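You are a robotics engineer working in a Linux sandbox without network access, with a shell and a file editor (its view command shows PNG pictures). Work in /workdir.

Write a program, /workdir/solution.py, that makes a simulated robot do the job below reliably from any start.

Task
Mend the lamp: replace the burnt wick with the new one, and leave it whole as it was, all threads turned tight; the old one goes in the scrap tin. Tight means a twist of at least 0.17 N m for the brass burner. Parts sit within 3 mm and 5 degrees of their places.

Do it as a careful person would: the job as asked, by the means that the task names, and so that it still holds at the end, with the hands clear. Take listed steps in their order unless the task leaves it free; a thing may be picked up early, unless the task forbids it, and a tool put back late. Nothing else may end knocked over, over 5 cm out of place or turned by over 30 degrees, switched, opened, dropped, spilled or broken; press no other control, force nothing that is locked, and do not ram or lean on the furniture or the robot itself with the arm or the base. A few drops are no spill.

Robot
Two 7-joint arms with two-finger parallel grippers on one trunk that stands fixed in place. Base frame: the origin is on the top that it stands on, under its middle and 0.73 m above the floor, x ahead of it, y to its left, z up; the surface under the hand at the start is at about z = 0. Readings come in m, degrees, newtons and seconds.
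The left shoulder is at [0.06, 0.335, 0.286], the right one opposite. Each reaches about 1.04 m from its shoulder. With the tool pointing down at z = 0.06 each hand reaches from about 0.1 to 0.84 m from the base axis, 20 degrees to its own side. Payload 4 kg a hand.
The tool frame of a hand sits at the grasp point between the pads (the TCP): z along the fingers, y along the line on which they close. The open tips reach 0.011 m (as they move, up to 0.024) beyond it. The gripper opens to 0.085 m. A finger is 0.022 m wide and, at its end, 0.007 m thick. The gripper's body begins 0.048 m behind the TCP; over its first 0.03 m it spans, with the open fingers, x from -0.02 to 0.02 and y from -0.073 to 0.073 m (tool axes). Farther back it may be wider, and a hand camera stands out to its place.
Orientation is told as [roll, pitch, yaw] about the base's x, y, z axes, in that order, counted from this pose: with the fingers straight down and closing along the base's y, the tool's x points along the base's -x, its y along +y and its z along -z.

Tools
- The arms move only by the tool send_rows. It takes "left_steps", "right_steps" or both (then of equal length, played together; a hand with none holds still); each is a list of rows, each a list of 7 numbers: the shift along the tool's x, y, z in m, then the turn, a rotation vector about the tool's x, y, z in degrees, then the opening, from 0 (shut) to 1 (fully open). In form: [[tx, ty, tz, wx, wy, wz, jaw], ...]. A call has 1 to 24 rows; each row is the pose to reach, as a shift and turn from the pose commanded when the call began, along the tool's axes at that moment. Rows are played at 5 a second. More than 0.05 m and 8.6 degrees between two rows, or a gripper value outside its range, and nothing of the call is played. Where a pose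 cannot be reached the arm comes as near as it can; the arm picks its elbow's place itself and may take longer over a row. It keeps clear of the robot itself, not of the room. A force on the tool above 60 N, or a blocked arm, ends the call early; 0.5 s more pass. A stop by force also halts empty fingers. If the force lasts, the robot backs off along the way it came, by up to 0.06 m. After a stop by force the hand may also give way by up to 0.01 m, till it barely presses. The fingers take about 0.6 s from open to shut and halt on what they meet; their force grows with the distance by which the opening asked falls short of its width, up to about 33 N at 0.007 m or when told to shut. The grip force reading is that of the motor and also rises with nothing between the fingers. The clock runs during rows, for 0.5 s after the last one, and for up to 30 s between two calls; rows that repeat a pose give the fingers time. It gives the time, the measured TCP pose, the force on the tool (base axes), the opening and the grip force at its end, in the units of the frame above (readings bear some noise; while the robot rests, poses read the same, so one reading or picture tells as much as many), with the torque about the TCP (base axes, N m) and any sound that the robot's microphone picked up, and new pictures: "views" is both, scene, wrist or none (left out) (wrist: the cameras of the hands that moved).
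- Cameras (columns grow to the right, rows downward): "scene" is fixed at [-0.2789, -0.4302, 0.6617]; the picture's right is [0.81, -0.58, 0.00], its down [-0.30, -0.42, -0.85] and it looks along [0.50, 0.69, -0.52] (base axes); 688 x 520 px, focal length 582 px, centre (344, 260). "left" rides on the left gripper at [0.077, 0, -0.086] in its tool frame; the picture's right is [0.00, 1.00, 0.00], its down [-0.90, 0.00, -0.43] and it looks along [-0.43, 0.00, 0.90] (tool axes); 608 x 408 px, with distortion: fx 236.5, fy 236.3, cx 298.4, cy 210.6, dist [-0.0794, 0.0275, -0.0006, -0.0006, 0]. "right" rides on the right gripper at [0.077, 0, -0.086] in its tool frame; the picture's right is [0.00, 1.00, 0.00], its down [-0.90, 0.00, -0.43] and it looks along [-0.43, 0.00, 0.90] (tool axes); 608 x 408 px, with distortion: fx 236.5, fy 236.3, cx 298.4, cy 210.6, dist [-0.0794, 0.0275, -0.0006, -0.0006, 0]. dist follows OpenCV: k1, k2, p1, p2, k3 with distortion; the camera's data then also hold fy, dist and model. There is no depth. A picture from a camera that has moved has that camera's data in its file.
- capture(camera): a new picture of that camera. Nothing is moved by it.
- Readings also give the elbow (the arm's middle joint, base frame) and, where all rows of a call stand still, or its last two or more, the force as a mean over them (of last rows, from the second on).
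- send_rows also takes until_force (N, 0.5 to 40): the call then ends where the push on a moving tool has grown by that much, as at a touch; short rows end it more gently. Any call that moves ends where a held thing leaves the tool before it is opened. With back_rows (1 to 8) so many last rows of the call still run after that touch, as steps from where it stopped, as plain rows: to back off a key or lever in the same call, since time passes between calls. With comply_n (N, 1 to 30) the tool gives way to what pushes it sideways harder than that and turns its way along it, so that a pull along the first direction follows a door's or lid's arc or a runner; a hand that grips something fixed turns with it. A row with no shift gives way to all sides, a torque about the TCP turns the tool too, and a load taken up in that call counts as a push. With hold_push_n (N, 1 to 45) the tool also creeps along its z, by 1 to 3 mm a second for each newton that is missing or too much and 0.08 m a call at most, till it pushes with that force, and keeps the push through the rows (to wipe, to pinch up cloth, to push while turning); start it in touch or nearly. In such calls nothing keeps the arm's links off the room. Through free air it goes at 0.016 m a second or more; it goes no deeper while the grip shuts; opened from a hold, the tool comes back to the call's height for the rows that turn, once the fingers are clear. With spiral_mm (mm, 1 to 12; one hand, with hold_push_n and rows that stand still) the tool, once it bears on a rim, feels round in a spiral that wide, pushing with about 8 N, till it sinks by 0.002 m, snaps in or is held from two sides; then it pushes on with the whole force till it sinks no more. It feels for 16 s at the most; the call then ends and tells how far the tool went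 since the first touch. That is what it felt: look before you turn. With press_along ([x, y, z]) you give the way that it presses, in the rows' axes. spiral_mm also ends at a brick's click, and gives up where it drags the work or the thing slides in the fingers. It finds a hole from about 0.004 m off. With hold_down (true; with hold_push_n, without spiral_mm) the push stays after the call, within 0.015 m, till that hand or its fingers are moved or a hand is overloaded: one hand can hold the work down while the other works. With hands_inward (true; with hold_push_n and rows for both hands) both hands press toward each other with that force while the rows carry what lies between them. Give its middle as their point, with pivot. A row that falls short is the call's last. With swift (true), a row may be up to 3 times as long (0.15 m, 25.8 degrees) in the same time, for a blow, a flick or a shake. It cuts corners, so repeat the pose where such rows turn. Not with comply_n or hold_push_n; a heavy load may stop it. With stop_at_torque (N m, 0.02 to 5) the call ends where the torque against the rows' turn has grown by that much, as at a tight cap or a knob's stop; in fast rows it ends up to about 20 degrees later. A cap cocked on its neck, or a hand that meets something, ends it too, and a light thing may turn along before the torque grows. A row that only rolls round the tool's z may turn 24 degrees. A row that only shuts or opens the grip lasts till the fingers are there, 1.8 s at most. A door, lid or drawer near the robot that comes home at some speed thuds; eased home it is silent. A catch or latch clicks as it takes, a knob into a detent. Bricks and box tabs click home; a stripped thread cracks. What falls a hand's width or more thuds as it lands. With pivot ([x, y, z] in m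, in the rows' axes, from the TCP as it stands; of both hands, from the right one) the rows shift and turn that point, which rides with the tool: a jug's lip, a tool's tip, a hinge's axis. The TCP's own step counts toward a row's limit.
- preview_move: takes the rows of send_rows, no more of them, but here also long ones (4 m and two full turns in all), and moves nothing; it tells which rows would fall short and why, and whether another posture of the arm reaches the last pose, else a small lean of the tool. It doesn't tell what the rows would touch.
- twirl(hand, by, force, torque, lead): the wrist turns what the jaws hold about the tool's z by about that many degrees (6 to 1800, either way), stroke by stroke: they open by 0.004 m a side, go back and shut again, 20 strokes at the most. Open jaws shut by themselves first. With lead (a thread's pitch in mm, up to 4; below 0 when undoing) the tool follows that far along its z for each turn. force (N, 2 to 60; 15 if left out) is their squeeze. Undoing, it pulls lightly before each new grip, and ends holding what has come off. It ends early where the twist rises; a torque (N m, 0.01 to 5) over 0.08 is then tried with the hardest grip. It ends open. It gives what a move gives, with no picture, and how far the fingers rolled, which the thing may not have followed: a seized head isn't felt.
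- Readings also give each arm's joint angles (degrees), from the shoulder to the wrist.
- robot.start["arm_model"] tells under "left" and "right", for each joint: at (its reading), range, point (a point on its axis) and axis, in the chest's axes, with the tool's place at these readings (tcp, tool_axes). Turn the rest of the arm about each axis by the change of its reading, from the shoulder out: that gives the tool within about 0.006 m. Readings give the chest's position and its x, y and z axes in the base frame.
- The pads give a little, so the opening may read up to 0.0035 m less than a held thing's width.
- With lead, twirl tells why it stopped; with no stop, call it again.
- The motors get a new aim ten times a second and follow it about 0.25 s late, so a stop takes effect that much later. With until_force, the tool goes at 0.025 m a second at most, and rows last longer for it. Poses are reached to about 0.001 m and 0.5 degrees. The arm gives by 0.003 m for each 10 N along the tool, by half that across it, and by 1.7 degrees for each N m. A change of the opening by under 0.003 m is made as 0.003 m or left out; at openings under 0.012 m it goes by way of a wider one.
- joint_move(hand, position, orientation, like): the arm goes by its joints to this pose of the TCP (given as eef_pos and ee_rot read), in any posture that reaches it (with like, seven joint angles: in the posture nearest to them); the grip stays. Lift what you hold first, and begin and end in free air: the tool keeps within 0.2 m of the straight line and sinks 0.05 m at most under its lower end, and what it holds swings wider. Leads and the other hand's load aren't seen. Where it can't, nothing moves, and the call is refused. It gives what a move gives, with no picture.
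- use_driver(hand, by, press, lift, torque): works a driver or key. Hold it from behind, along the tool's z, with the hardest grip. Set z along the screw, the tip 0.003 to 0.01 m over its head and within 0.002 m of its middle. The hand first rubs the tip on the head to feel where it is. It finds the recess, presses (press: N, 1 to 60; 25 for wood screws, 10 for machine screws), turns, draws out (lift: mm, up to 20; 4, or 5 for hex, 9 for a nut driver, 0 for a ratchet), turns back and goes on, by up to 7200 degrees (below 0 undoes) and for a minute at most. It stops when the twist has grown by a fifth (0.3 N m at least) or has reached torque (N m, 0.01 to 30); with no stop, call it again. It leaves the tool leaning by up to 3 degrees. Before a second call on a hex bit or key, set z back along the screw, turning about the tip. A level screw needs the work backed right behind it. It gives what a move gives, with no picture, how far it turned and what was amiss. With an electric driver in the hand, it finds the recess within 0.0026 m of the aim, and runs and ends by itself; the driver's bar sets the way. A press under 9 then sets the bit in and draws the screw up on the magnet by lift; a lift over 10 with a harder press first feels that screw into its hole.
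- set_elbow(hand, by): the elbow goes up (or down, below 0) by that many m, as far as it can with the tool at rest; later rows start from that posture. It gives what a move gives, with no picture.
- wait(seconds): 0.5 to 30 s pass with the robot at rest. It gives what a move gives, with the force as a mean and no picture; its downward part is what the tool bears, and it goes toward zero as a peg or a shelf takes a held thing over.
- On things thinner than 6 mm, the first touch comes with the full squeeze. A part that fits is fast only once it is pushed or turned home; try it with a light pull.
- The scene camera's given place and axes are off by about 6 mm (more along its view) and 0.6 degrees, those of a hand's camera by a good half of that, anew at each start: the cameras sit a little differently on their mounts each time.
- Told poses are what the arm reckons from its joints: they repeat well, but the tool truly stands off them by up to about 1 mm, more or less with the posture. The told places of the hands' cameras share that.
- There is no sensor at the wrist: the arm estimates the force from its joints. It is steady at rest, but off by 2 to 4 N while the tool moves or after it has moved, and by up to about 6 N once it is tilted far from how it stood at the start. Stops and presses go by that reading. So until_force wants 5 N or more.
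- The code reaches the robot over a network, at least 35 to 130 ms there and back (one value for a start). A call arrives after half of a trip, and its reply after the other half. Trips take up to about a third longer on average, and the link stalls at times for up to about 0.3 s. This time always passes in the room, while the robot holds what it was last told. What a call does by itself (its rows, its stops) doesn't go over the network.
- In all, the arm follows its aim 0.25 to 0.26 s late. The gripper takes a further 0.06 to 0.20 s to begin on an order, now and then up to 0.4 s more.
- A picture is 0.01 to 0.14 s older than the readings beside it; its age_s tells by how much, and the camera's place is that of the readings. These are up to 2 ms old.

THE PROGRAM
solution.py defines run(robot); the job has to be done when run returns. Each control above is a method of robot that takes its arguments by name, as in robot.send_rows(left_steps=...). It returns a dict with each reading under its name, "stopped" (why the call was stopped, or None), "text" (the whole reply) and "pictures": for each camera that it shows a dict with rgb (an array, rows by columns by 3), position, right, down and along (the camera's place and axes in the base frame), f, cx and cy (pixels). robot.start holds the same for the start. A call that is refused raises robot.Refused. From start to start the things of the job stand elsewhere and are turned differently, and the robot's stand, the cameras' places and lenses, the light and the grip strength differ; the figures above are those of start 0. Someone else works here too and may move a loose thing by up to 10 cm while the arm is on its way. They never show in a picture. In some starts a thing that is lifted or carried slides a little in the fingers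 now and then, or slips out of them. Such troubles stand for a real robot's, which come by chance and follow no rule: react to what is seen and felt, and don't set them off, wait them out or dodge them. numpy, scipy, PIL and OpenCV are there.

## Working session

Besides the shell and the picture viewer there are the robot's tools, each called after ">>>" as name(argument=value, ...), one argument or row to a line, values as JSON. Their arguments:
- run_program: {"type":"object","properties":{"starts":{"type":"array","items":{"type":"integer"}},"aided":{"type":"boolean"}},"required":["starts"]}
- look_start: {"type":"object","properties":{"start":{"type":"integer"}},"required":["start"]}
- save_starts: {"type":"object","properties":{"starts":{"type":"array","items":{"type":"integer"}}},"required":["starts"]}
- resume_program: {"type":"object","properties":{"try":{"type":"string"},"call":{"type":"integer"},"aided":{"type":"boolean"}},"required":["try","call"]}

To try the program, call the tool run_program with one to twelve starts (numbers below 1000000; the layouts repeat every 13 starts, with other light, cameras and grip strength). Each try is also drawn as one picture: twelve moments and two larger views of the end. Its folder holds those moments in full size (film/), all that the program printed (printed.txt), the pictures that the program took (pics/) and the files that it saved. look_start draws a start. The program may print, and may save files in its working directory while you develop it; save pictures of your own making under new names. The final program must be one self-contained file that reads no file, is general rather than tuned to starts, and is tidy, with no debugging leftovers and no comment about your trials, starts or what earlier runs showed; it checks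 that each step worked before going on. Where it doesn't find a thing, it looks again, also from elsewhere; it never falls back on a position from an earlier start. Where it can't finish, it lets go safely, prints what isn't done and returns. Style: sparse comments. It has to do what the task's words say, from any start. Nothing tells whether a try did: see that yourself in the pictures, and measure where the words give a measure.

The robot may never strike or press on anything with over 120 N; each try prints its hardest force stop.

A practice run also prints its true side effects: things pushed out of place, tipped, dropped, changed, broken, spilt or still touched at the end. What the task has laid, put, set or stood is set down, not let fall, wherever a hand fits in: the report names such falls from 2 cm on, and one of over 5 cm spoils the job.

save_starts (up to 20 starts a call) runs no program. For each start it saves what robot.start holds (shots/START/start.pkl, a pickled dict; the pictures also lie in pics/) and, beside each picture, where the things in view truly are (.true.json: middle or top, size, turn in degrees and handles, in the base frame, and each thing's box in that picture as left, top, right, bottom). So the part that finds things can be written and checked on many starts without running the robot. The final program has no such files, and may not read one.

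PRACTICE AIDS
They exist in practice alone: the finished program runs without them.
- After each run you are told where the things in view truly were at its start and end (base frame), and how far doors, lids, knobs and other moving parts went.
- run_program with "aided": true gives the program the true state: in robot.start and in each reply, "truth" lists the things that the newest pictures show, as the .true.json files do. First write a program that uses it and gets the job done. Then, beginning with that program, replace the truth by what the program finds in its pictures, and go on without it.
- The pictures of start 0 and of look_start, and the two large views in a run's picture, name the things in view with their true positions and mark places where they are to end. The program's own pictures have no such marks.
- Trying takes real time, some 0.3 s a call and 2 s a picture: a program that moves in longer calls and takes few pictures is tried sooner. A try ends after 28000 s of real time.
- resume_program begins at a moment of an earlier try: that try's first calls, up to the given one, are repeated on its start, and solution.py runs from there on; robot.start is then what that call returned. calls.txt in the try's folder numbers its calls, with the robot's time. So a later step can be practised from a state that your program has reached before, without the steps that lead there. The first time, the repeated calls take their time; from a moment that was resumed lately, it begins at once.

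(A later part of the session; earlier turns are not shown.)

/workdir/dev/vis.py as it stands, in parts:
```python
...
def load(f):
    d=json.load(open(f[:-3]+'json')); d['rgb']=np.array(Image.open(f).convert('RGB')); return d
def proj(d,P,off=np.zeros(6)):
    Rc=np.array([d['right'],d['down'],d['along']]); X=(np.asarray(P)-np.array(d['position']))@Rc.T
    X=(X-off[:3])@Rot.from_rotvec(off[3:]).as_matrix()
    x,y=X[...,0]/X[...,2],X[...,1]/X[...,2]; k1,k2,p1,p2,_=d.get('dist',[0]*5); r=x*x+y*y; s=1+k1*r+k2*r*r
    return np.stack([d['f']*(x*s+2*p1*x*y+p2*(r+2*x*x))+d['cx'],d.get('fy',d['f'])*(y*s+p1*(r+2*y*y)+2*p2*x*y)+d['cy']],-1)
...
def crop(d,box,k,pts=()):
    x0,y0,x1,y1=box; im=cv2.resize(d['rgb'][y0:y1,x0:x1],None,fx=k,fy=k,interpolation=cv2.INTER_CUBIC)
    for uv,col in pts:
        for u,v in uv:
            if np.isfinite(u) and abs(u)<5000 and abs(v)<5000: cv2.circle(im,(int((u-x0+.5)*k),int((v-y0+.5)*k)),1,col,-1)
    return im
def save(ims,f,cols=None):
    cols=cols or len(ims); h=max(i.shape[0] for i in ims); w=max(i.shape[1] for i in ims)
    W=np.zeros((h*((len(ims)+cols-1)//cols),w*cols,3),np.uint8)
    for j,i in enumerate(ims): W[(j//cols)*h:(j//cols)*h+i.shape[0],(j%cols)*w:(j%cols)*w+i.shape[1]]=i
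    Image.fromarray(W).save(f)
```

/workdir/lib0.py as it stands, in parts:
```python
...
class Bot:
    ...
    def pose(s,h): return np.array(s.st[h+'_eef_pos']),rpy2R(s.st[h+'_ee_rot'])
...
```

View /workdir/tmp/b.png

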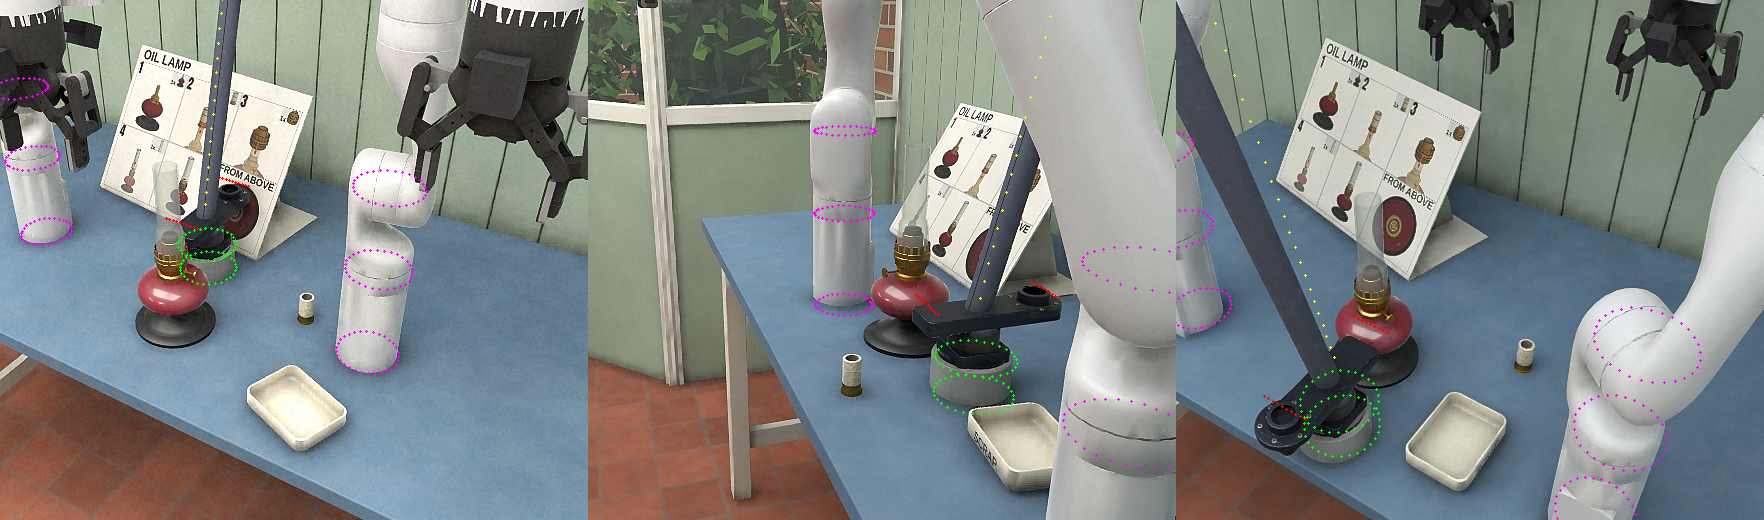

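View /workdir/tmp/a.png

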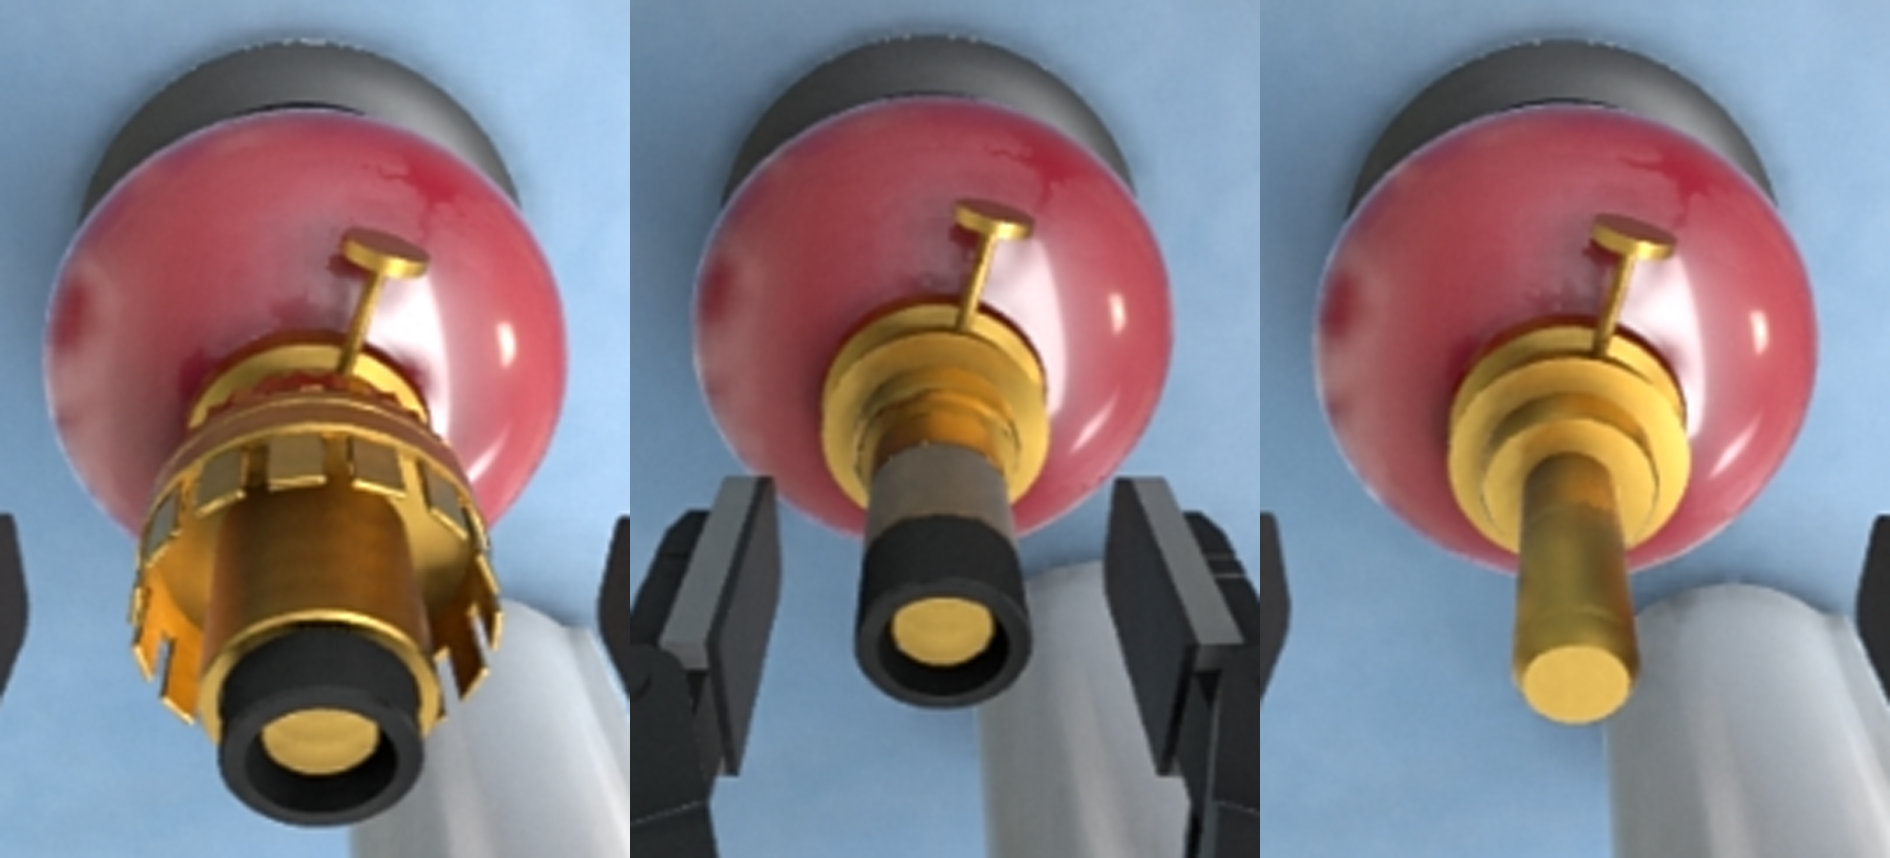

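```bash
cd /workdir; mkdir -p src
cat > src/a_head.py <<'EOF'
"""Mend the oil lamp: chimney and burner off, wicks swapped, burner and chimney on."""
from dataclasses import dataclass, replace

import cv2
import numpy as np
from scipy import ndimage
from scipy.spatial.transform import Rotation

X, Y, Z = np.eye(3)
DOWN = np.diag([-1.0, 1.0, -1.0])
FULL_GAP = 0.085


class Trouble(Exception):
    """A step did not work; the job looks again and carries on from what it finds."""


class GiveUp(Exception):
    """The job cannot be finished."""


def unit(v):
    return v / np.maximum(np.linalg.norm(v, axis=-1, keepdims=True), 1e-12)


def turn(vector):
    return Rotation.from_rotvec(vector).as_matrix()


def upright_tool(yaw):
    return turn(np.multiply.outer(yaw, Z)) @ DOWN


def at_height(point, z):
    return np.array([point[0], point[1], z])


def frame_along(axis):
    """Columns: two directions across the axis, then the axis."""
    first = unit(np.cross(Y if abs(axis[1]) < 0.9 else X, axis))
    return np.column_stack([first, np.cross(axis, first), axis])


EOF
cat > src/b_shapes.py <<'EOF'
# ---------------------------------------------------------------- the parts

@dataclass(frozen=True)
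class Shape:
    """A solid of revolution, in m from its foot.

    edges: (kind, measures, shade), where the shade falls off outward across the edge.
    solids: (bottom, top, radius) of cylinders that hide what lies behind them.
    """
    edges: tuple
    solids: tuple
    height: float
    radius: float


@dataclass(frozen=True)
class Body:
    shape: Shape
    foot: np.ndarray
    axis: np.ndarray

    def point(self, height):
        return self.foot + height * self.axis


LAMP = Shape(
    edges=(("rim", (0.004, 0.064), "dark"),
           ("ball", (0.072, 0.052, 0.032), "red"),
           ("rim", (0.112, 0.020), "any"),
           ("rim", (0.162, 0.006), "light")),
    solids=((0.062, 0.082, 0.051), (0.050, 0.094, 0.040), (0.094, 0.1115, 0.019), (0.112, 0.160, 0.007)),
    height=0.162, radius=0.064)
NEW_WICK = Shape(
    edges=(("rim", (0.046, 0.0113), "light"),
           ("rim", (0.046, 0.0083), "dark"),
           ("side", (0.012, 0.044, 0.0113, 0.0113), "warm"),
           ("rim", (0.001, 0.0135), "brass"),
           ("rim", (0.010, 0.0113), "blue")),
    solids=((0.0, 0.0455, 0.0108),), height=0.046, radius=0.0135)
OLD_WICK = Shape(
    edges=(("rim", (0.046, 0.0113), "dark"),
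           ("side", (0.012, 0.044, 0.0113, 0.0113), "dark"),
           ("rim", (0.001, 0.0135), "brass")),
    solids=((0.0, 0.0455, 0.0108),), height=0.046, radius=0.0135)
BURNER = Shape(
    edges=(("rim", (0.046, 0.0142), "any"),
           ("rim", (0.046, 0.0120), "dark"),
           ("rim", (0.012, 0.0255), "any")),
    solids=((0.0, 0.012, 0.019), (0.012, 0.030, 0.0245), (0.030, 0.0455, 0.0137)), height=0.046, radius=0.0255)
CHIMNEY = Shape(
    edges=(("rim", (0.150, 0.0177), "warm"),
           ("rim", (0.150, 0.0162), "cool"),
           ("side", (0.060, 0.145, 0.0177, 0.0177), "warm"),
           ("rim", (0.000, 0.0205), "warm")),
    solids=(), height=0.150, radius=0.0215)


EOF
cat > src/c_view.py <<'EOF'
# ---------------------------------------------------------------- pictures

SHADES = {"light": (0.33, 0.34, 0.33), "dark": (-0.33, -0.34, -0.33), "red": (0.8, -0.8, 0.0),
          "brass": (0.4, 0.4, -0.8), "blue": (0.0, 0.0, 1.0), "warm": (1.0, 0.0, 0.0), "cool": (-1.0, 0.0, 0.0)}


def sample(image, uv):
    flat = uv.reshape(-1, 2).astype(np.float32)
    count = len(flat)
    flat = np.resize(flat, (count // 1024 + 1, 1024, 2))
    values = cv2.remap(image, flat, None, cv2.INTER_LINEAR, borderMode=cv2.BORDER_REPLICATE)
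    return values.reshape(-1, *image.shape[2:])[:count].reshape(*uv.shape[:-1], *image.shape[2:])


def tip_reach(gap):
    return 0.011 + 0.013 * (1.0 - min(gap / FULL_GAP, 1.0) ** 2.5)


class View:
    """A picture of a hand camera. mount (shared, six numbers) is how the camera sits off its told place."""

    def __init__(self, picture, tool_position, tool_axes, gap, mount):
        self.image = cv2.GaussianBlur(picture["rgb"].astype(np.float32), (0, 0), 0.6)
        self.told_centre = np.array(picture["position"], float)
        self.told_axes = np.array([picture["right"], picture["down"], picture["along"]], float).T
        self.focal = np.array([picture["f"], picture.get("fy", picture["f"])])
        self.middle = np.array([picture["cx"], picture["cy"]])
        self.dist = np.array(picture.get("dist", np.zeros(5)), float)
        self.tool_position, self.tool_axes, self.mount = tool_position, tool_axes, mount
        self.open = self._beside_fingers(gap)

    @property
    def centre(self):
        return self.told_centre + self.told_axes @ self.mount[:3]

    def project(self, points):
        local = (points - self.centre) @ (self.told_axes @ turn(self.mount[3:]))
        depth = np.maximum(local[..., 2], 1e-3)
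        x, y = np.clip(local[..., 0] / depth, -3, 3), np.clip(local[..., 1] / depth, -3, 3)
        k1, k2, p1, p2, k3 = self.dist
        rr = x * x + y * y
        scale = 1 + rr * (k1 + rr * (k2 + rr * k3))
        bent = np.stack([x * scale + 2 * p1 * x * y + p2 * (rr + 2 * x * x),
                         y * scale + 2 * p2 * x * y + p1 * (rr + 2 * y * y)], -1)
        return bent * self.focal + self.middle

    def shows(self, uv):
        return sample(self.open, uv) > 0.5

    def _beside_fingers(self, gap):
        mask = np.ones(self.image.shape[:2], np.float32)
        mask[:3], mask[-3:], mask[:, :3], mask[:, -3:] = 0, 0, 0, 0
        half, tip = gap / 2, tip_reach(gap)
        pad = [(0.0115, y, z) for y in (half, half + 0.009) for z in (tip, tip - 0.038)]
        pad.append((0.008, half + 0.018, tip - 0.02))
        links = [(0.02, half + 0.003, tip - 0.04), (0.014, half + 0.034, tip - 0.038), (0.014, 0.074, -0.075),
                 (0.02, 0.004, -0.075), (0.02, 0.04, -0.085)]
        palm = [(0.0, y, -0.046) for y in (0.0, 0.02)] + [(0.03, y, -0.052) for y in (0.0, 0.03)]
        palm += [(0.03, y, -0.09) for y in (0.0, 0.04)]
        for part in (pad, links, palm):
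            for side in (1, -1):
                corners = np.array([(s * x, side * y, z) for x, y, z in part for s in (1, -1)])
                uv = self.project(self.tool_position + corners @ self.tool_axes.T)
                cv2.fillConvexPoly(mask, cv2.convexHull(np.clip(uv, -3000, 3000).astype(np.int32)), 0.0)
        return cv2.erode(mask, np.ones((3, 3), np.uint8))


def edge_points(kind, measures, eye):
    """Points of one edge as seen from the eye, with their tangents and outward directions (body frame)."""
    angle = np.arange(48) * np.pi / 24
    ring = np.stack([np.cos(angle), np.sin(angle), 0 * angle], -1)
    if kind == "rim":
        return ring * measures[1] + measures[0] * Z, np.cross(Z, ring), ring
    if kind == "ball":
        middle, scale = measures[0] * Z, np.array([measures[1], measures[1], measures[2]])
        sight = (eye - middle) / scale
        across = ring @ frame_along(unit(sight)).T
        inverse = 1 / (sight @ sight)
        points = middle + scale * (sight * inverse + np.sqrt(1 - inverse) * across)
        return points, scale * np.cross(unit(sight), across), scale * across
    z0, z1, r0, r1 = measures
    slope = (r1 - r0) / (z1 - z0)
    facing = (r0 + slope * (eye[2] - z0)) / max(np.hypot(eye[0], eye[1]), 1e-6)
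    angle = np.arctan2(eye[1], eye[0]) + np.arccos(np.clip(facing, -1, 1)) * np.repeat([1, -1], 12)
    ring = np.stack([np.cos(angle), np.sin(angle), 0 * angle], -1)
    z = np.tile(np.linspace(z0, z1, 12), 2)[:, None]
    points = ring * (r0 + slope * (z - z0)) + z * Z
    keep = np.full(24, abs(facing) < 0.9)
    return points[keep], (Z + slope * ring)[keep], ring[keep]


def hidden(points, eye, bodies):
    result = np.zeros(points.shape[:-1], bool)
    for body in bodies:
        frame = frame_along(body.axis)
        start = (points - body.foot) @ frame
        way = (eye - points) @ frame
        rise = np.where(np.abs(way[..., 2]) < 1e-9, 1e-9, way[..., 2])
        nearest = -np.sum(start[..., :2] * way[..., :2], -1) / (np.sum(way[..., :2] ** 2, -1) + 1e-12)
        for bottom, top, radius in body.shape.solids:
            a, b = (bottom - start[..., 2]) / rise, (top - start[..., 2]) / rise
            low, high = np.maximum(np.minimum(a, b), 0), np.minimum(np.maximum(a, b), 1)
            t = np.minimum(np.maximum(nearest, low), high)
            result |= (low < high) & (np.linalg.norm(start[..., :2] + t[..., None] * way[..., :2], axis=-1) < radius)
    return result


def trace(view, body, edge, others, reach):
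    """Looks across one edge of the body. Gives its visible points, picture normals, found places and strengths."""
    kind, measures, shade = edge
    frame = frame_along(body.axis)
    points, tangents, outward = (v @ frame.T for v in edge_points(kind, measures, (view.centre - body.foot) @ frame))
    points = points + body.foot
    uv = view.project(points)
    normals = unit(view.project(points + 1e-4 * unit(tangents)) - uv)[:, ::-1] * [1, -1]
    normals *= np.sign(np.sum(normals * (view.project(points + 1e-4 * unit(outward)) - uv), -1))[:, None]
    seen = view.shows(uv + 2 * normals) & view.shows(uv - 2 * normals)
    seen &= ~hidden(points + 0.001 * unit(outward), view.centre, [body, *others])
    points, uv, normals = points[seen], uv[seen], normals[seen]
    steps = np.arange(-reach - 1.0, reach + 1.01, 0.5)
    colours = sample(view.image, uv[:, None] + steps[:, None] * normals[:, None])
    drop = colours[:, :-2] - colours[:, 2:]
    drop = np.linalg.norm(drop, axis=-1) / np.sqrt(3) if shade == "any" else drop @ SHADES[shade]
    left, mid, right = drop[:, :-2], drop[:, 1:-1], drop[:, 2:]
    merit = np.where((mid >= left) & (mid > right) & (mid > 0), np.sqrt(np.abs(mid)), 0.0)
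    merit = merit * np.exp(-(steps[2:-2] / reach) ** 2)
    rows, best = np.arange(len(uv)), np.argmax(merit, 1)
    a, b, c = left[rows, best], mid[rows, best], right[rows, best]
    offset = steps[2:-2][best] + 0.25 * (a - c) / np.minimum(a - 2 * b + c, -1e-6)
    strength = np.where(merit[rows, best] > 0, b, 0.0)
    return points, normals, np.sum(uv * normals, -1) + np.where(strength > 0, offset, 0.0), strength


def moved(body, twist):
    """The body shifted by twist[:3] and turned by twist[3:] about its middle."""
    half = body.shape.height / 2
    axis = turn(twist[3:]) @ body.axis
    return replace(body, foot=body.point(half) + twist[:3] - half * axis, axis=axis)


def shift(direction, spread):
    return np.concatenate([direction * spread, np.zeros(3)])


def swing(direction, spread):
    return np.concatenate([np.zeros(3), direction * spread])


ON_TABLE = (shift(X, 0.02), shift(Y, 0.02))
MOUNT_SPREAD = np.array([0.003] * 3 + [0.006] * 3)


def fit(views, body, freedoms=ON_TABLE, others=(), reaches=(6, 6, 4, 3, 2, 2), calibrate=False):
    """Lays the body's edges on the pictures. Gives the body and the share of its edges that were found."""
    basis, mount = np.array(freedoms), views[0].mount
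    count = len(basis)
    state = np.concatenate([np.zeros(count), mount / MOUNT_SPREAD if calibrate else []])
    start, support = body, 0.0
    for reach in reaches:
        traces = [[np.concatenate(column) for column in
                   zip(*(trace(view, body, edge, others, reach) for edge in body.shape.edges))] for view in views]
        found, strength = (np.concatenate([t[k] for t in traces]) for k in (2, 3))
        if len(found) < 12:
            return body, 0.0
        middle = body.point(body.shape.height / 2)

        def predict(change):
            twist = change[:count] @ basis
            if calibrate:
                mount[:] = (state + change)[count:] * MOUNT_SPREAD
            return np.concatenate([np.sum(view.project(t[0] + twist[:3] + np.cross(twist[3:], t[0] - middle)) * t[1], -1)
                                   for view, t in zip(views, traces)])

        now = predict(np.zeros(len(state)))
        slopes = np.column_stack([(predict(step) - now) / 1e-3 for step in 1e-3 * np.eye(len(state))])
        change = np.zeros(len(state))
        for scale in (reach / 2, reach / 4, reach / 4):
            error = found - now - slopes @ change
            weight = 0.5 * np.minimum(strength / 10, 1) ** 2 / (1 + (error / scale) ** 2) ** 2
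            change = np.linalg.solve((slopes.T * weight) @ slopes + np.eye(len(state)),
                                     (slopes.T * weight) @ (found - now) - state)
        support = np.mean((np.abs(found - predict(change)) < 1.0) & (strength > 2.5))
        state = state + change
        body = moved(start, state[:count] @ basis)
    return body, support


EOF
cat > build.py <<'EOF'
import glob,sys
src=''.join(open(f).read() for f in sorted(glob.glob('/workdir/src/*.py')))
src=src.rstrip()+'\n'
open('/workdir/dev/sol.py','w').write(src)
if len(sys.argv)>1:
    extra=''.join('\n\n'+open(f).read() for f in sys.argv[1:] if f!='final')
    open('/workdir/solution.py','w').write(src+extra)
EOF
cat >> dev/vis.py <<'EOF'
import sol as S
CAMR=np.array([[0,1,0],[-0.9026,0,-0.4305],[-0.4305,0,0.9026]]).T
def mkview(f,gap,mount):
    d=load(f); A=np.array([d['right'],d['down'],d['along']]).T; R=A@CAMR.T
    v=S.View(d,np.array(d['position'])-R@[0.077,0,-0.086],R,gap,mount); v.d=d; v.f=f; return v
def overlay(v,bodies,k=3,pad=25,reach=2,others=(),mask=False):
    pts=[];al=[]
    for b in bodies:
        for e in b.shape.edges:
            P,n,f,s=S.trace(v,b,e,[o for o in list(bodies)+list(others) if o is not b],reach)
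            uv=v.project(P); al.append(uv); ok=(s>2.5)&(np.abs(f-np.sum(uv*n,-1))<1)
            pts+= [(uv[ok],(0,255,0)),(uv[~ok],(255,0,255))]
    al=np.concatenate(al)
    if len(al)==0: al=np.array([[0,0],[600,400]])
    lo=np.maximum(al.min(0)-pad,0).astype(int); hi=np.minimum(al.max(0)+pad,[608,408]).astype(int)
    d=v.d
    if mask:
        d=dict(d); im=d['rgb'].copy(); e=cv2.morphologyEx((v.open>.5).astype(np.uint8),cv2.MORPH_GRADIENT,np.ones((2,2),np.uint8))>0; im[e]=(255,255,0); d['rgb']=im
    return crop(d,(*lo,*hi),k,pts)
def dims(obs,shape,lock=(),reach=2):
    "obs: list of (view, body, others); returns the shape with re-estimated measures"
    out=[]
    for i,e in enumerate(shape.edges):
        kind,m,sh=e; m=np.array(m); J=[];r=[];w=[]
        for v,b,o in obs:
            b=S.replace(b,shape=shape)
            P,n,f,s=S.trace(v,b,e,o,reach)
            if not len(P): continue
            F=S.frame_along(b.axis); loc=(P-b.foot)@F; rad=S.unit(loc*[1,1,0])@F.T
            g=lambda D:np.sum((v.project(P+1e-4*D)-v.project(P))*n,-1)/1e-4
            ax=b.axis+0*rad
            if kind=='rim': j=[g(ax),g(rad)]
            elif kind=='ball': j=[g(ax),g(rad*np.hypot(loc[:,0],loc[:,1])[:,None]/m[1]),g(ax*(loc[:,2:]-m[0])/m[2])]
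            else:
                t=((loc[:,2]-m[0])/(m[1]-m[0]))[:,None]; j=[0*t[:,0],0*t[:,0],g(rad*(1-t)),g(rad*t)]
            J.append(np.array(j).T); r.append(f-np.sum(v.project(P)*n,-1)); w.append(np.minimum(s/10,1)**2)
        J,r,w=map(np.concatenate,(J,r,w))
        if i in lock: J[:,0]=0
        x=np.zeros(len(m))
        for sc in (1,.5,.5):
            W=w/(1+((r-J@x)/sc)**2)**2; x=np.linalg.solve((J.T*W)@J+np.eye(len(m))*1e5,(J.T*W)@r)
        res=r-J@x
        out.append(((kind,tuple(float(a) for a in np.round(m+x,5)),sh),len(r),float(np.mean((np.abs(res)<.7)&(w>.06)).round(2)),float(np.median(np.abs(res[w>.06])).round(2))))
    return S.replace(shape,edges=tuple(o[0] for o in out)),out
EOF
cat > dev/t2.py <<'EOF'
from vis import *
mount=np.zeros(6)
P=lambda r,n:f'runs/{r}_start0/pics/{n:03d}_right.png'
spec=[('003',8,.085,'bwc'),('003',11,.085,'bwc'),('003',14,.085,'bwc'),('004',27,.085,'bw'),('004',31,.085,'bw'),('004',33,.085,'bw'),('004',35,.085,'bw'),
('006',88,.085,'w'),('006',90,.051,'w'),('006',108,.085,''),('006',110,.085,''),('006',114,.085,''),('006',83,.085,'')]
import os
for f in sorted(glob.glob('runs/005_start0/pics/*_right.png'))[:10]: spec.append(('005',int(os.path.basename(f)[:3]),.051,'bw'))
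V=[mkview(P(r,n),g,mount) for r,n,g,_ in spec]
L=np.array([.122,.166,0]); Z=S.Z
shape=S.LAMP; lamp=S.Body(shape,L,Z)
def oth(c,lamp): return ([S.Body(S.BURNER,lamp.point(.112),Z)] if 'b' in c else [])
for it in range(8):
    lamp=S.replace(lamp,shape=shape)
    lamp,sup=S.fit(V,lamp,calibrate=True,others=oth('',lamp),reaches=(8,6,4) if it<2 else (3,2))
    shape,out=dims([(v,lamp,oth(s[3],lamp)) for v,s in zip(V,spec)],shape,lock=(3,),reach=5 if it<3 else 2)
    print(lamp.foot.round(4),round(sup,2),(mount*1000).round(1))
for o in out: print(o)
save([overlay(V[i],[lamp],k=2.5,mask=True,pad=40) for i in (2,3,8,10,11,14)],'tmp/a.png',3)
np.save('tmp/mount0.npy',mount)
EOF
python3 build.py && python3 dev/t2.py
```

```text
[0.1225 0.1668 0.    ] 0.43 [-1.9  1.9  5.2 11.3  4.6  0.2]
[0.1234 0.1668 0.    ] 0.52 [-2.9  2.8  6.5 14.9  5.2 -2.9]
[0.1234 0.1667 0.    ] 0.58 [-2.8  2.3  6.1 12.6  4.5 -1.8]
[0.1234 0.1667 0.    ] 0.61 [-2.8  2.   5.9 11.3  4.3 -1.8]
[0.1235 0.1666 0.    ] 0.63 [-2.9  1.8  5.6 10.3  4.3 -1.8]
[0.1235 0.1665 0.    ] 0.65 [-2.9  1.6  5.4  9.6  3.9 -1.5]
[0.1236 0.1664 0.    ] 0.67 [-3.   1.4  5.2  8.7  3.7 -1.3]
[0.1236 0.1664 0.    ] 0.69 [-3.   1.2  5.   7.9  3.4 -1.5]
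(('rim', (0.00208, 0.06295), 'dark'), 530, 0.6, 0.54)
(('ball', (0.07095, 0.05351, 0.02654), 'red'), 630, 0.82, 0.35)
(('rim', (0.11205, 0.02085), 'any'), 452, 0.56, 0.55)
(('rim', (0.162, 0.00615), 'light'), 833, 0.51, 0.51)
```

View /workdir/tmp/a.png

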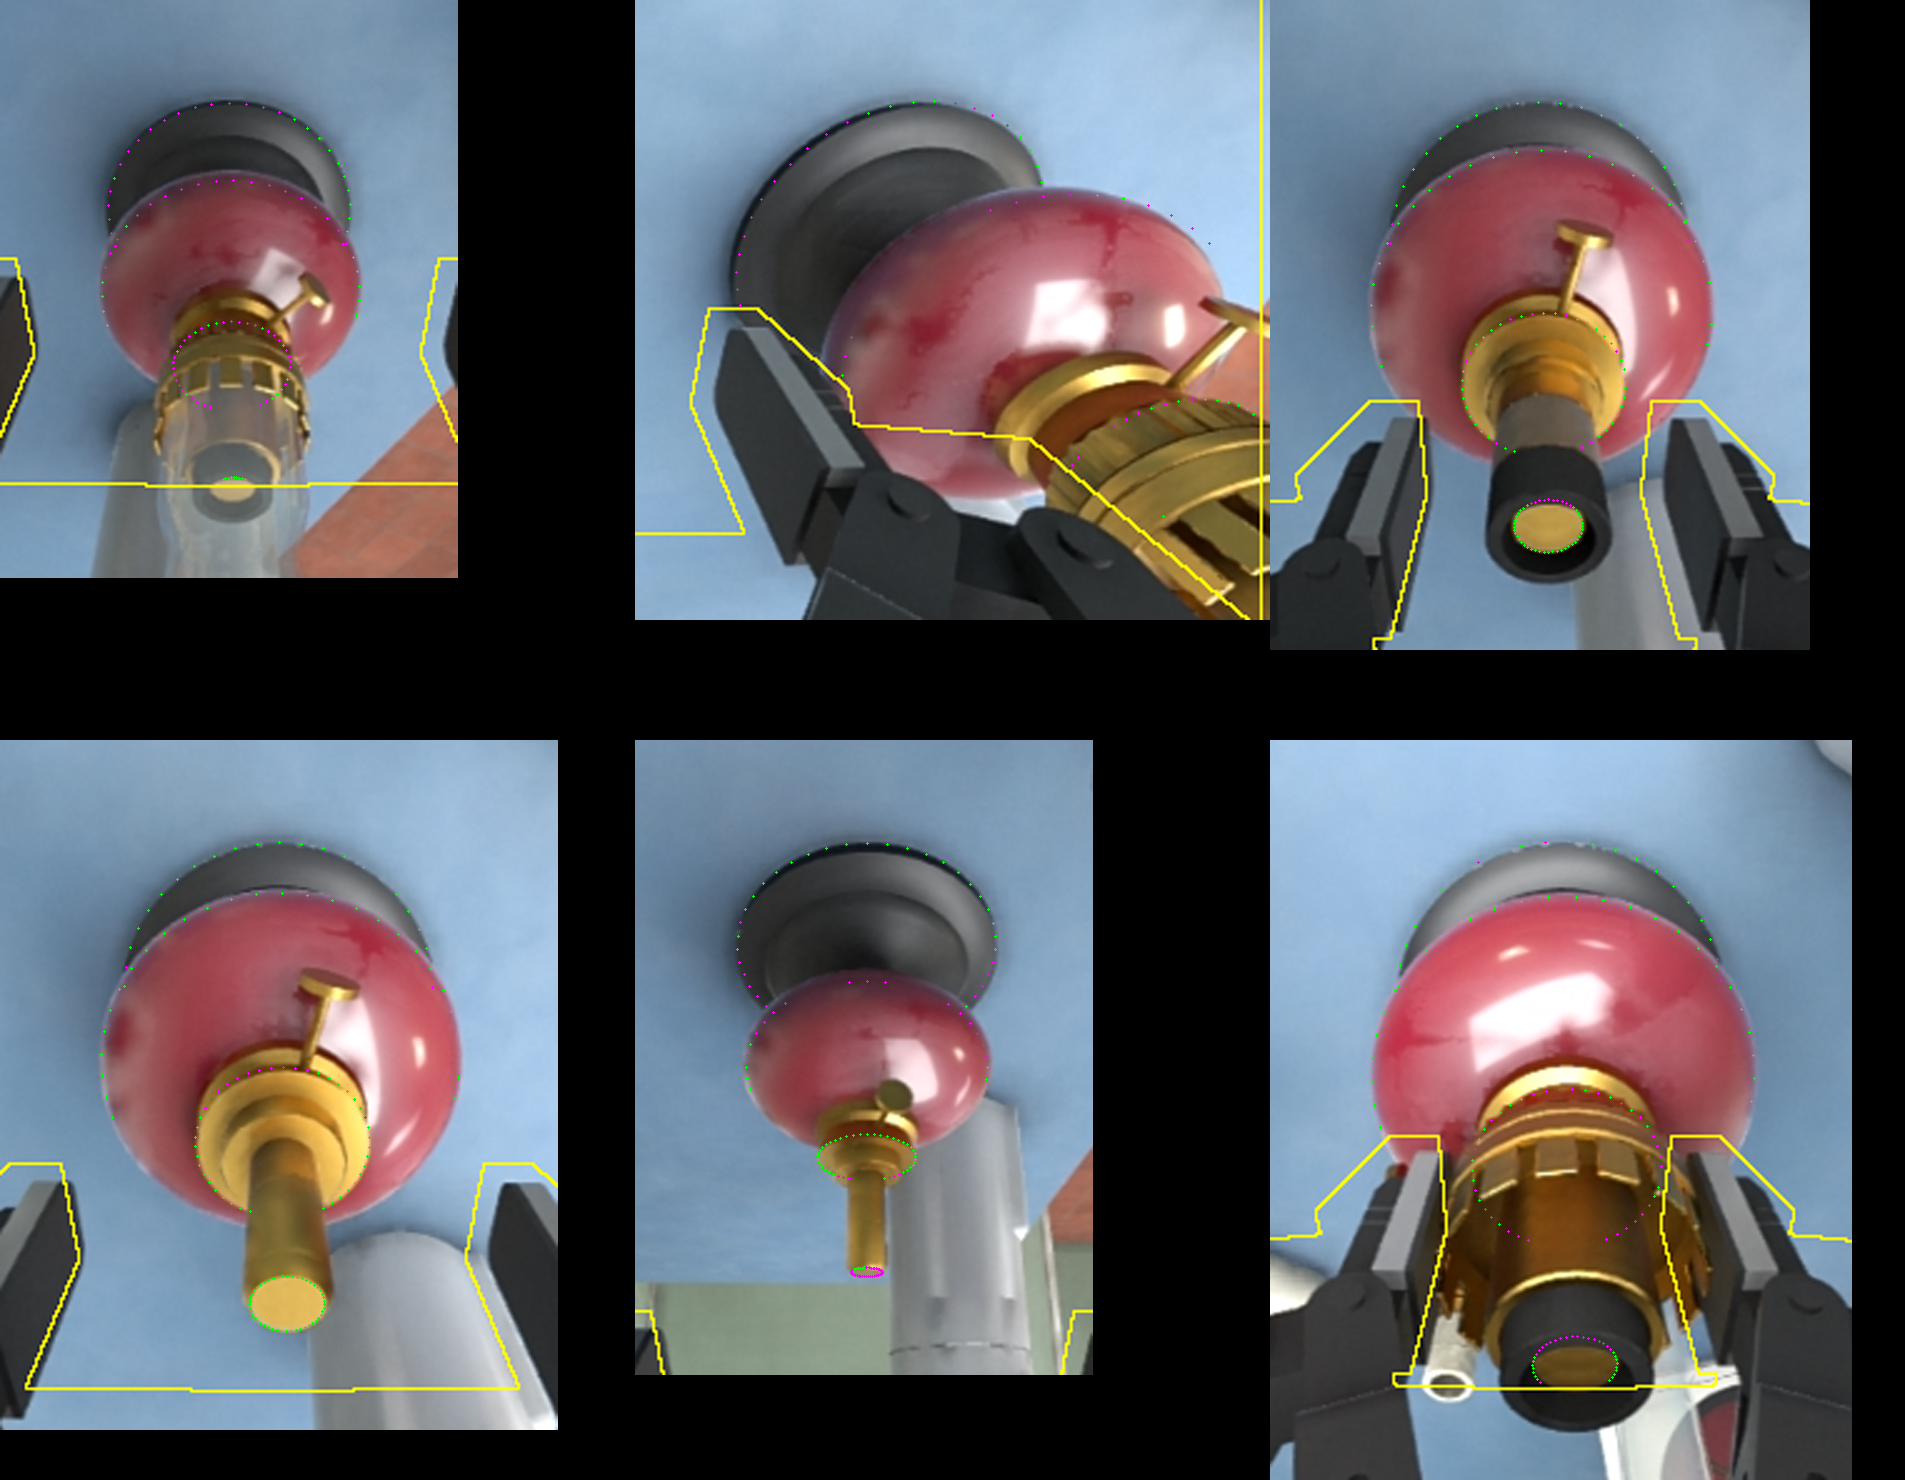

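```bash
cd /workdir
cat > src/e_plan.py <<'EOF'
# ---------------------------------------------------------------- arms and routes

SIDES = ("left", "right")
MAST = (((0.0, 0.0, 0.12), (-0.15, 0.0, 0.75), 0.022), ((-0.1, 0.0, 0.1), (0.045, 0.0, 0.1), 0.036),
        ((0.0, 0.0, 0.0), (0.0, 0.0, 0.04), 0.055), ((-0.14, 0.0, 0.72), (-0.14, 0.0, 0.85), 0.09))
PEDESTALS = {side: ((0.06, y, 0.0), (0.06, y, 0.286), 0.055) for side, y in zip(SIDES, (0.33, -0.33))}
HAND_BALLS = np.array([(0, 0.052, -0.048, 0.022), (0, -0.052, -0.048, 0.022), (0, 0.048, -0.078, 0.025),
                       (0, -0.048, -0.078, 0.025), (0, 0, -0.085, 0.04), (0, 0, -0.135, 0.046),
                       (0.08, 0, -0.098, 0.026), (0.055, 0.025, -0.165, 0.028), (0.055, -0.025, -0.165, 0.028),
                       (0, 0, -0.19, 0.047), (0, 0, -0.25, 0.047), (0, 0, -0.31, 0.052)])


def rod_distance(points, rod):
    a, b = np.array(rod[0]), np.array(rod[1])
    t = np.clip((points - a) @ (b - a) / ((b - a) @ (b - a)), 0, 1)
    return np.linalg.norm(points - a - t[..., None] * (b - a), axis=-1) - rod[2]


def rotation_between(a, b):
    """Rotation vectors, in the base frame, that take the axes a to the axes b."""
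    product = b @ np.swapaxes(a, -1, -2)
    return Rotation.from_matrix(product.reshape(-1, 3, 3)).as_rotvec().reshape(*product.shape[:-2], 3)


class Kinematics:
    def __init__(self, model, chest, chest_axes):
        self.zero = np.radians(model["at"])
        self.limits = np.radians(model["range"])
        self.points = chest + np.array(model["point"]) @ chest_axes
        self.axes = unit(np.array(model["axis"]) @ chest_axes)
        self.tcp = chest + np.array(model["tcp"]) @ chest_axes
        self.tool = Rotation.from_matrix((np.array(model["tool_axes"]) @ chest_axes).T).as_matrix()

    def chain(self, q):
        rotation = np.broadcast_to(np.eye(3), (len(q), 3, 3))
        offset = np.zeros((len(q), 3))
        points, axes = [], []
        for j, (point, axis) in enumerate(zip(self.points, self.axes)):
            points.append(rotation @ point + offset)
            axes.append(rotation @ axis)
            angle = (q[:, j] - self.zero[j])[:, None, None]
            cross = np.cross(np.eye(3), axis)
            rotation = rotation @ (np.eye(3) + np.sin(angle) * cross + (1 - np.cos(angle)) * (cross @ cross))
            offset = points[-1] - rotation @ point
        return np.stack(points, 1), np.stack(axes, 1), rotation @ self.tcp + offset, rotation @ self.tool

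    def approach(self, q, position, tool, rounds):
        """Least joint motion toward the poses, as the arm itself moves. Gives joints and what is missing."""
        for count in range(rounds + 1):
            points, axes, tcp, now = self.chain(q)
            error = np.concatenate([position - tcp, 0.3 * rotation_between(now, tool)], -1)
            if count == rounds:
                return q, np.linalg.norm(error, axis=-1)
            slopes = np.concatenate([np.cross(axes, tcp[:, None] - points), 0.3 * axes], -1)
            square = np.swapaxes(slopes, 1, 2) @ slopes + 1e-4 * np.eye(6)
            step = (slopes @ np.linalg.solve(square, error[..., None]))[..., 0]
            step /= np.maximum(np.abs(step).max(-1, keepdims=True) / 0.5, 1)
            q = np.clip(q + step, *self.limits.T)

    def postures(self, position, tool):
        """Joint angles with several elbow places for each pose, and the index of the pose."""
        swivels = np.radians([-90, -60, -30, 0, 30, 60, 90])
        index = np.repeat(np.arange(len(position)), len(swivels))
        position, tool, swivel = position[index], tool[index], np.resize(swivels, len(index))
        q = np.tile(np.radians([0, 20, 0, 80, 0, 80, 0]), (len(index), 1))
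        wrist = position - 0.31 * tool[..., 2] - self.points[1]
        q[:, 0] = (np.arctan2(wrist[:, 1], wrist[:, 0]) + 0.6 * swivel) * self.axes[0, 2]
        q[:, 2] = swivel * self.axes[0, 2]
        q[:, 1] += 0.4 * np.abs(swivel)
        _, axes, _, now = self.chain(q)
        q[:, 6] = np.clip(np.arctan2(np.sum(np.cross(now[..., 0], tool[..., 0]) * axes[:, 6], -1),
                                     np.sum(now[..., 0] * tool[..., 0], -1)), -2.8, 2.8)
        q, missing = self.approach(q, position, tool, 25)
        return q[missing < 0.001], index[missing < 0.001]

    def balls(self, q, gap):
        """Spheres that cover the fingers, the hand and the arm, in that order."""
        points, _, tcp, tool = self.chain(q)
        fingers = [(0, s * (gap / 2 + y), z, r) for s in (1, -1) for y, z, r in ((0.003, 0.008, 0.012), (0.01, -0.015, 0.015))]
        local = np.vstack([fingers, HAND_BALLS])
        centres = [tcp[:, None] + local[:, :3] @ np.swapaxes(tool, 1, 2)]
        for a, b, shares in ((5, 3, (0.25, 0.5, 0.75, 1.0)), (3, 1, (0.2, 0.4, 0.6))):
            centres.append(points[:, [a]] + np.array(shares)[:, None] * (points[:, [b]] - points[:, [a]]))
        return np.concatenate(centres, 1), np.concatenate([local[:, 3], [0.045, 0.045, 0.05, 0.06, 0.05, 0.045, 0.045]]), tcp, tool


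@dataclass
class Room:
    """What the arm has to keep clear of: posts (x, y, radius, top), rods and a field of distances to the rest."""
    posts: list
    rods: list
    field: np.ndarray

    def distance(self, centres, tcp):
        cells = np.clip(np.rint((centres - FIELD_CORNER) / FIELD_CELL).astype(int), 0, np.array(self.field.shape) - 1)
        result = self.field[cells[..., 0], cells[..., 1], cells[..., 2]]
        for x, y, radius, top in self.posts:
            out, up = np.hypot(centres[..., 0] - x, centres[..., 1] - y) - radius, centres[..., 2] - top
            distance = np.where((out > 0) & (up > 0), np.hypot(out, up), np.maximum(out, up))
            distance[np.hypot(tcp[:, 0] - x, tcp[:, 1] - y) < 0.012] = 1.0
            result = np.minimum(result, distance)
        return result


def posture_cost(arm, room, q, gap, load=None):
    """0 for an easy posture with room to spare, 1 and more where it touches or jams. load: (reach, radius)."""
    centres, radii, tcp, tool = arm.balls(q, gap)
    table = (centres[:, 4:, 2] - radii[4:]).min(1)
    robot = np.min([(rod_distance(centres, rod) - radii).min(1) for rod in room.rods[1:]], 0)
    robot = np.minimum(robot, (rod_distance(centres, room.rods[0]) - radii)[:, :-7].min(1))
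    things = (room.distance(centres, tcp) - radii).min(1)
    if load is not None:
        end = tcp + (load[0] - load[1]) * tool[..., 2]
        things = np.minimum(things, room.distance(end[:, None], tcp)[:, 0] - load[1] + 0.015)
    joints = np.minimum(q - arm.limits[:, 0], arm.limits[:, 1] - q).min(1)
    elbow = centres[:, -4]
    return (np.maximum(1 - things / 0.03, 0) ** 2 * 1.5 + np.maximum(1 - table / 0.02, 0) ** 2
            + np.maximum(1 - (robot - 0.005) / 0.04, 0) ** 2 + np.maximum(1 - joints / 0.3, 0) ** 2 * 0.5
            + np.maximum(0.45 - elbow[:, 2], 0) * 3 + np.maximum(np.abs(elbow[:, 1]) - 0.45, 0) * 5
            + np.maximum(-elbow[:, 0] - 0.08, 0) * 5)


def route_cost(arm, room, q, positions, tools, gaps, loads):
    """Follows routes (candidate, stop, ...) from the joints q. Gives the worst posture's cost for each."""
    worst = posture_cost(arm, room, q, gaps[0])
    for k in range(1, positions.shape[1]):
        way, rotation = positions[:, k] - positions[:, k - 1], rotation_between(tools[:, k - 1], tools[:, k])
        count = int(max(np.linalg.norm(way, axis=1).max() / 0.04, np.linalg.norm(rotation, axis=1).max() / 0.3)) + 1
        for share in np.arange(1, count + 1) / count:
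            q, missing = arm.approach(q, positions[:, k - 1] + share * way, turn(share * rotation) @ tools[:, k - 1], 2)
            worst = np.maximum(worst, posture_cost(arm, room, q, gaps[k], loads[k]) + np.maximum(missing - 0.001, 0) * 300)
    return worst


def swing_cost(arm, room, start, q, gap):
    """The cost of going by the joints from start to each of q."""
    shares = np.linspace(0.1, 0.9, 9)[:, None, None]
    between = (start + shares * (q - start)).reshape(-1, 7)
    return posture_cost(arm, room, between, gap).reshape(len(shares), -1).max(0)


EOF
cat > src/d_find.py <<'EOF'
FIELD_CORNER, FIELD_CELL = np.array([-0.3, -0.7, 0.0]), 0.01


EOF
cat > dev/layouts.py <<'EOF'
import json,pickle,numpy as np
def layout(i):
    T={}
    for j in range(i%13,33,13):
        for c in ('scene','left','right'):
            for t in json.load(open(f'/workdir/shots/{j}/pics/000_{c}.true.json'))['things']: T[t['name']]=t
    g=lambda n:np.array((T[n].get('centre') or T[n]['top'])[:2]) if n in T else None
    return dict(lamp=g('oil lamp base'),wick=g('new wick'),tin=g('paraffin scrap'),leaf=T.get('lamp leaflet'),start=pickle.load(open(f'/workdir/shots/{i}/start.pkl','rb')))
EOF
cat > dev/t3.py <<'EOF'
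import sol as S, numpy as np, time
from layouts import layout
for i in range(13):
    l=layout(i); st=l['start']; out=[]
    for side in S.SIDES:
        arm=S.Kinematics(st['arm_model'][side],np.array(st['chest position']),np.array(st['chest axes']))
        other=[s for s in S.SIDES if s!=side][0]
        room=S.Room([(*l['lamp'],.058,.1),(*l['lamp'],.026,.166)],[S.PEDESTALS[side],S.PEDESTALS[other],*S.MAST],np.ones((2,2,2)))
        for name,zs in (('lamp',(0.34,0.138)),('wick',(0.25,0.04)),('tin',(0.22,0.044))):
            if l[name] is None: out.append('   -   '); continue
            yaws=np.radians(np.arange(0,360,15)); tools=S.upright_tool(yaws); p=np.tile([*l[name],zs[0]],(len(yaws),1))
            q,idx=arm.postures(p,tools)
            if not len(q): out.append('  none '); continue
            P=np.stack([p[idx],p[idx]*[1,1,0]+[0,0,zs[1]]],1); T=np.stack([tools[idx]]*2,1)
            c=S.route_cost(arm,room,q,P,T,[.07,.07],[None,None])
            out.append(f'{c.min():4.2f}/{len(set(idx[c<0.5])):2d}')
        out.append('|')
    print(i,' '.join(out),l['lamp'],l['wick'],l['tin'])
EOF
python3 build.py; time python3 dev/t3.py
```

```text
0 0.46/17 0.00/24 0.00/24 | 0.00/22 0.00/24 0.05/24 | [0.122 0.166] [0.242 0.047] [ 0.193 -0.07 ]
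1 0.32/24 0.24/ 9 51.23/ 0 | 0.05/24 0.00/13 0.04/ 9 | [0.245 0.257] [0.128 0.081] [0.054 0.191]
2 0.27/24 0.00/24 0.00/17 | 0.00/24 0.22/23 46.98/ 0 | [0.13  0.139] [ 0.169 -0.094] [ 0.135 -0.2  ]
3 4.11/ 0 0.39/ 4 0.00/17 | 0.00/21 0.39/ 4 47.09/ 0 | [0.172 0.213] [0.137 0.011] [ 0.135 -0.2  ]
4 0.00/24 61.88/ 0 35.41/ 0 | 0.00/24 0.60/ 0 0.00/21 | [0.151 0.041] [0.039 0.216] [0.226 0.296]
5 0.28/24 0.34/ 2 0.00/21 | 0.00/24 0.28/ 2 0.35/13 | [0.176 0.165] [0.161 0.056] [ 0.135 -0.1  ]
6 0.00/24 0.09/ 9 27.82/ 0 | 0.39/19 0.09/ 9 0.00/24 | [ 0.019 -0.15 ] [ 0.147 -0.03 ] [0.015 0.15 ]
7 0.23/24 16.83/ 0 0.00/21 | 0.00/24 0.00/19 0.35/13 | [0.208 0.181] [0.016 0.131] [ 0.135 -0.1  ]
8 3.72/ 0    -    0.00/21 | 0.00/21    -    0.35/13 | [0.142 0.189] None [ 0.135 -0.1  ]
9 0.01/24 0.00/21 0.00/24 | 0.00/24 40.71/ 0 21.44/ 0 | [0.153 0.079] [ 0.048 -0.164] [ 0.178 -0.177]
10 0.00/24 0.00/24 0.00/21 | 0.00/24 0.48/21 37.92/ 0 | [ 0.328 -0.057] [ 0.158 -0.121] [ 0.02 -0.17]
11 4.25/ 0 0.00/24 0.00/17 | 0.00/21 0.00/24 47.14/ 0 | [0.135 0.187] [ 0.208 -0.036] [ 0.135 -0.2  ]
12 0.00/24 0.00/24 0.00/24 | 0.00/24 0.33/24 28.99/ 0 | [0.141 0.033] [ 0.24  -0.162] [ 0.067 -0.148]
real	0m4.266s
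user	0m4.270s
sys	0m0.107s
```

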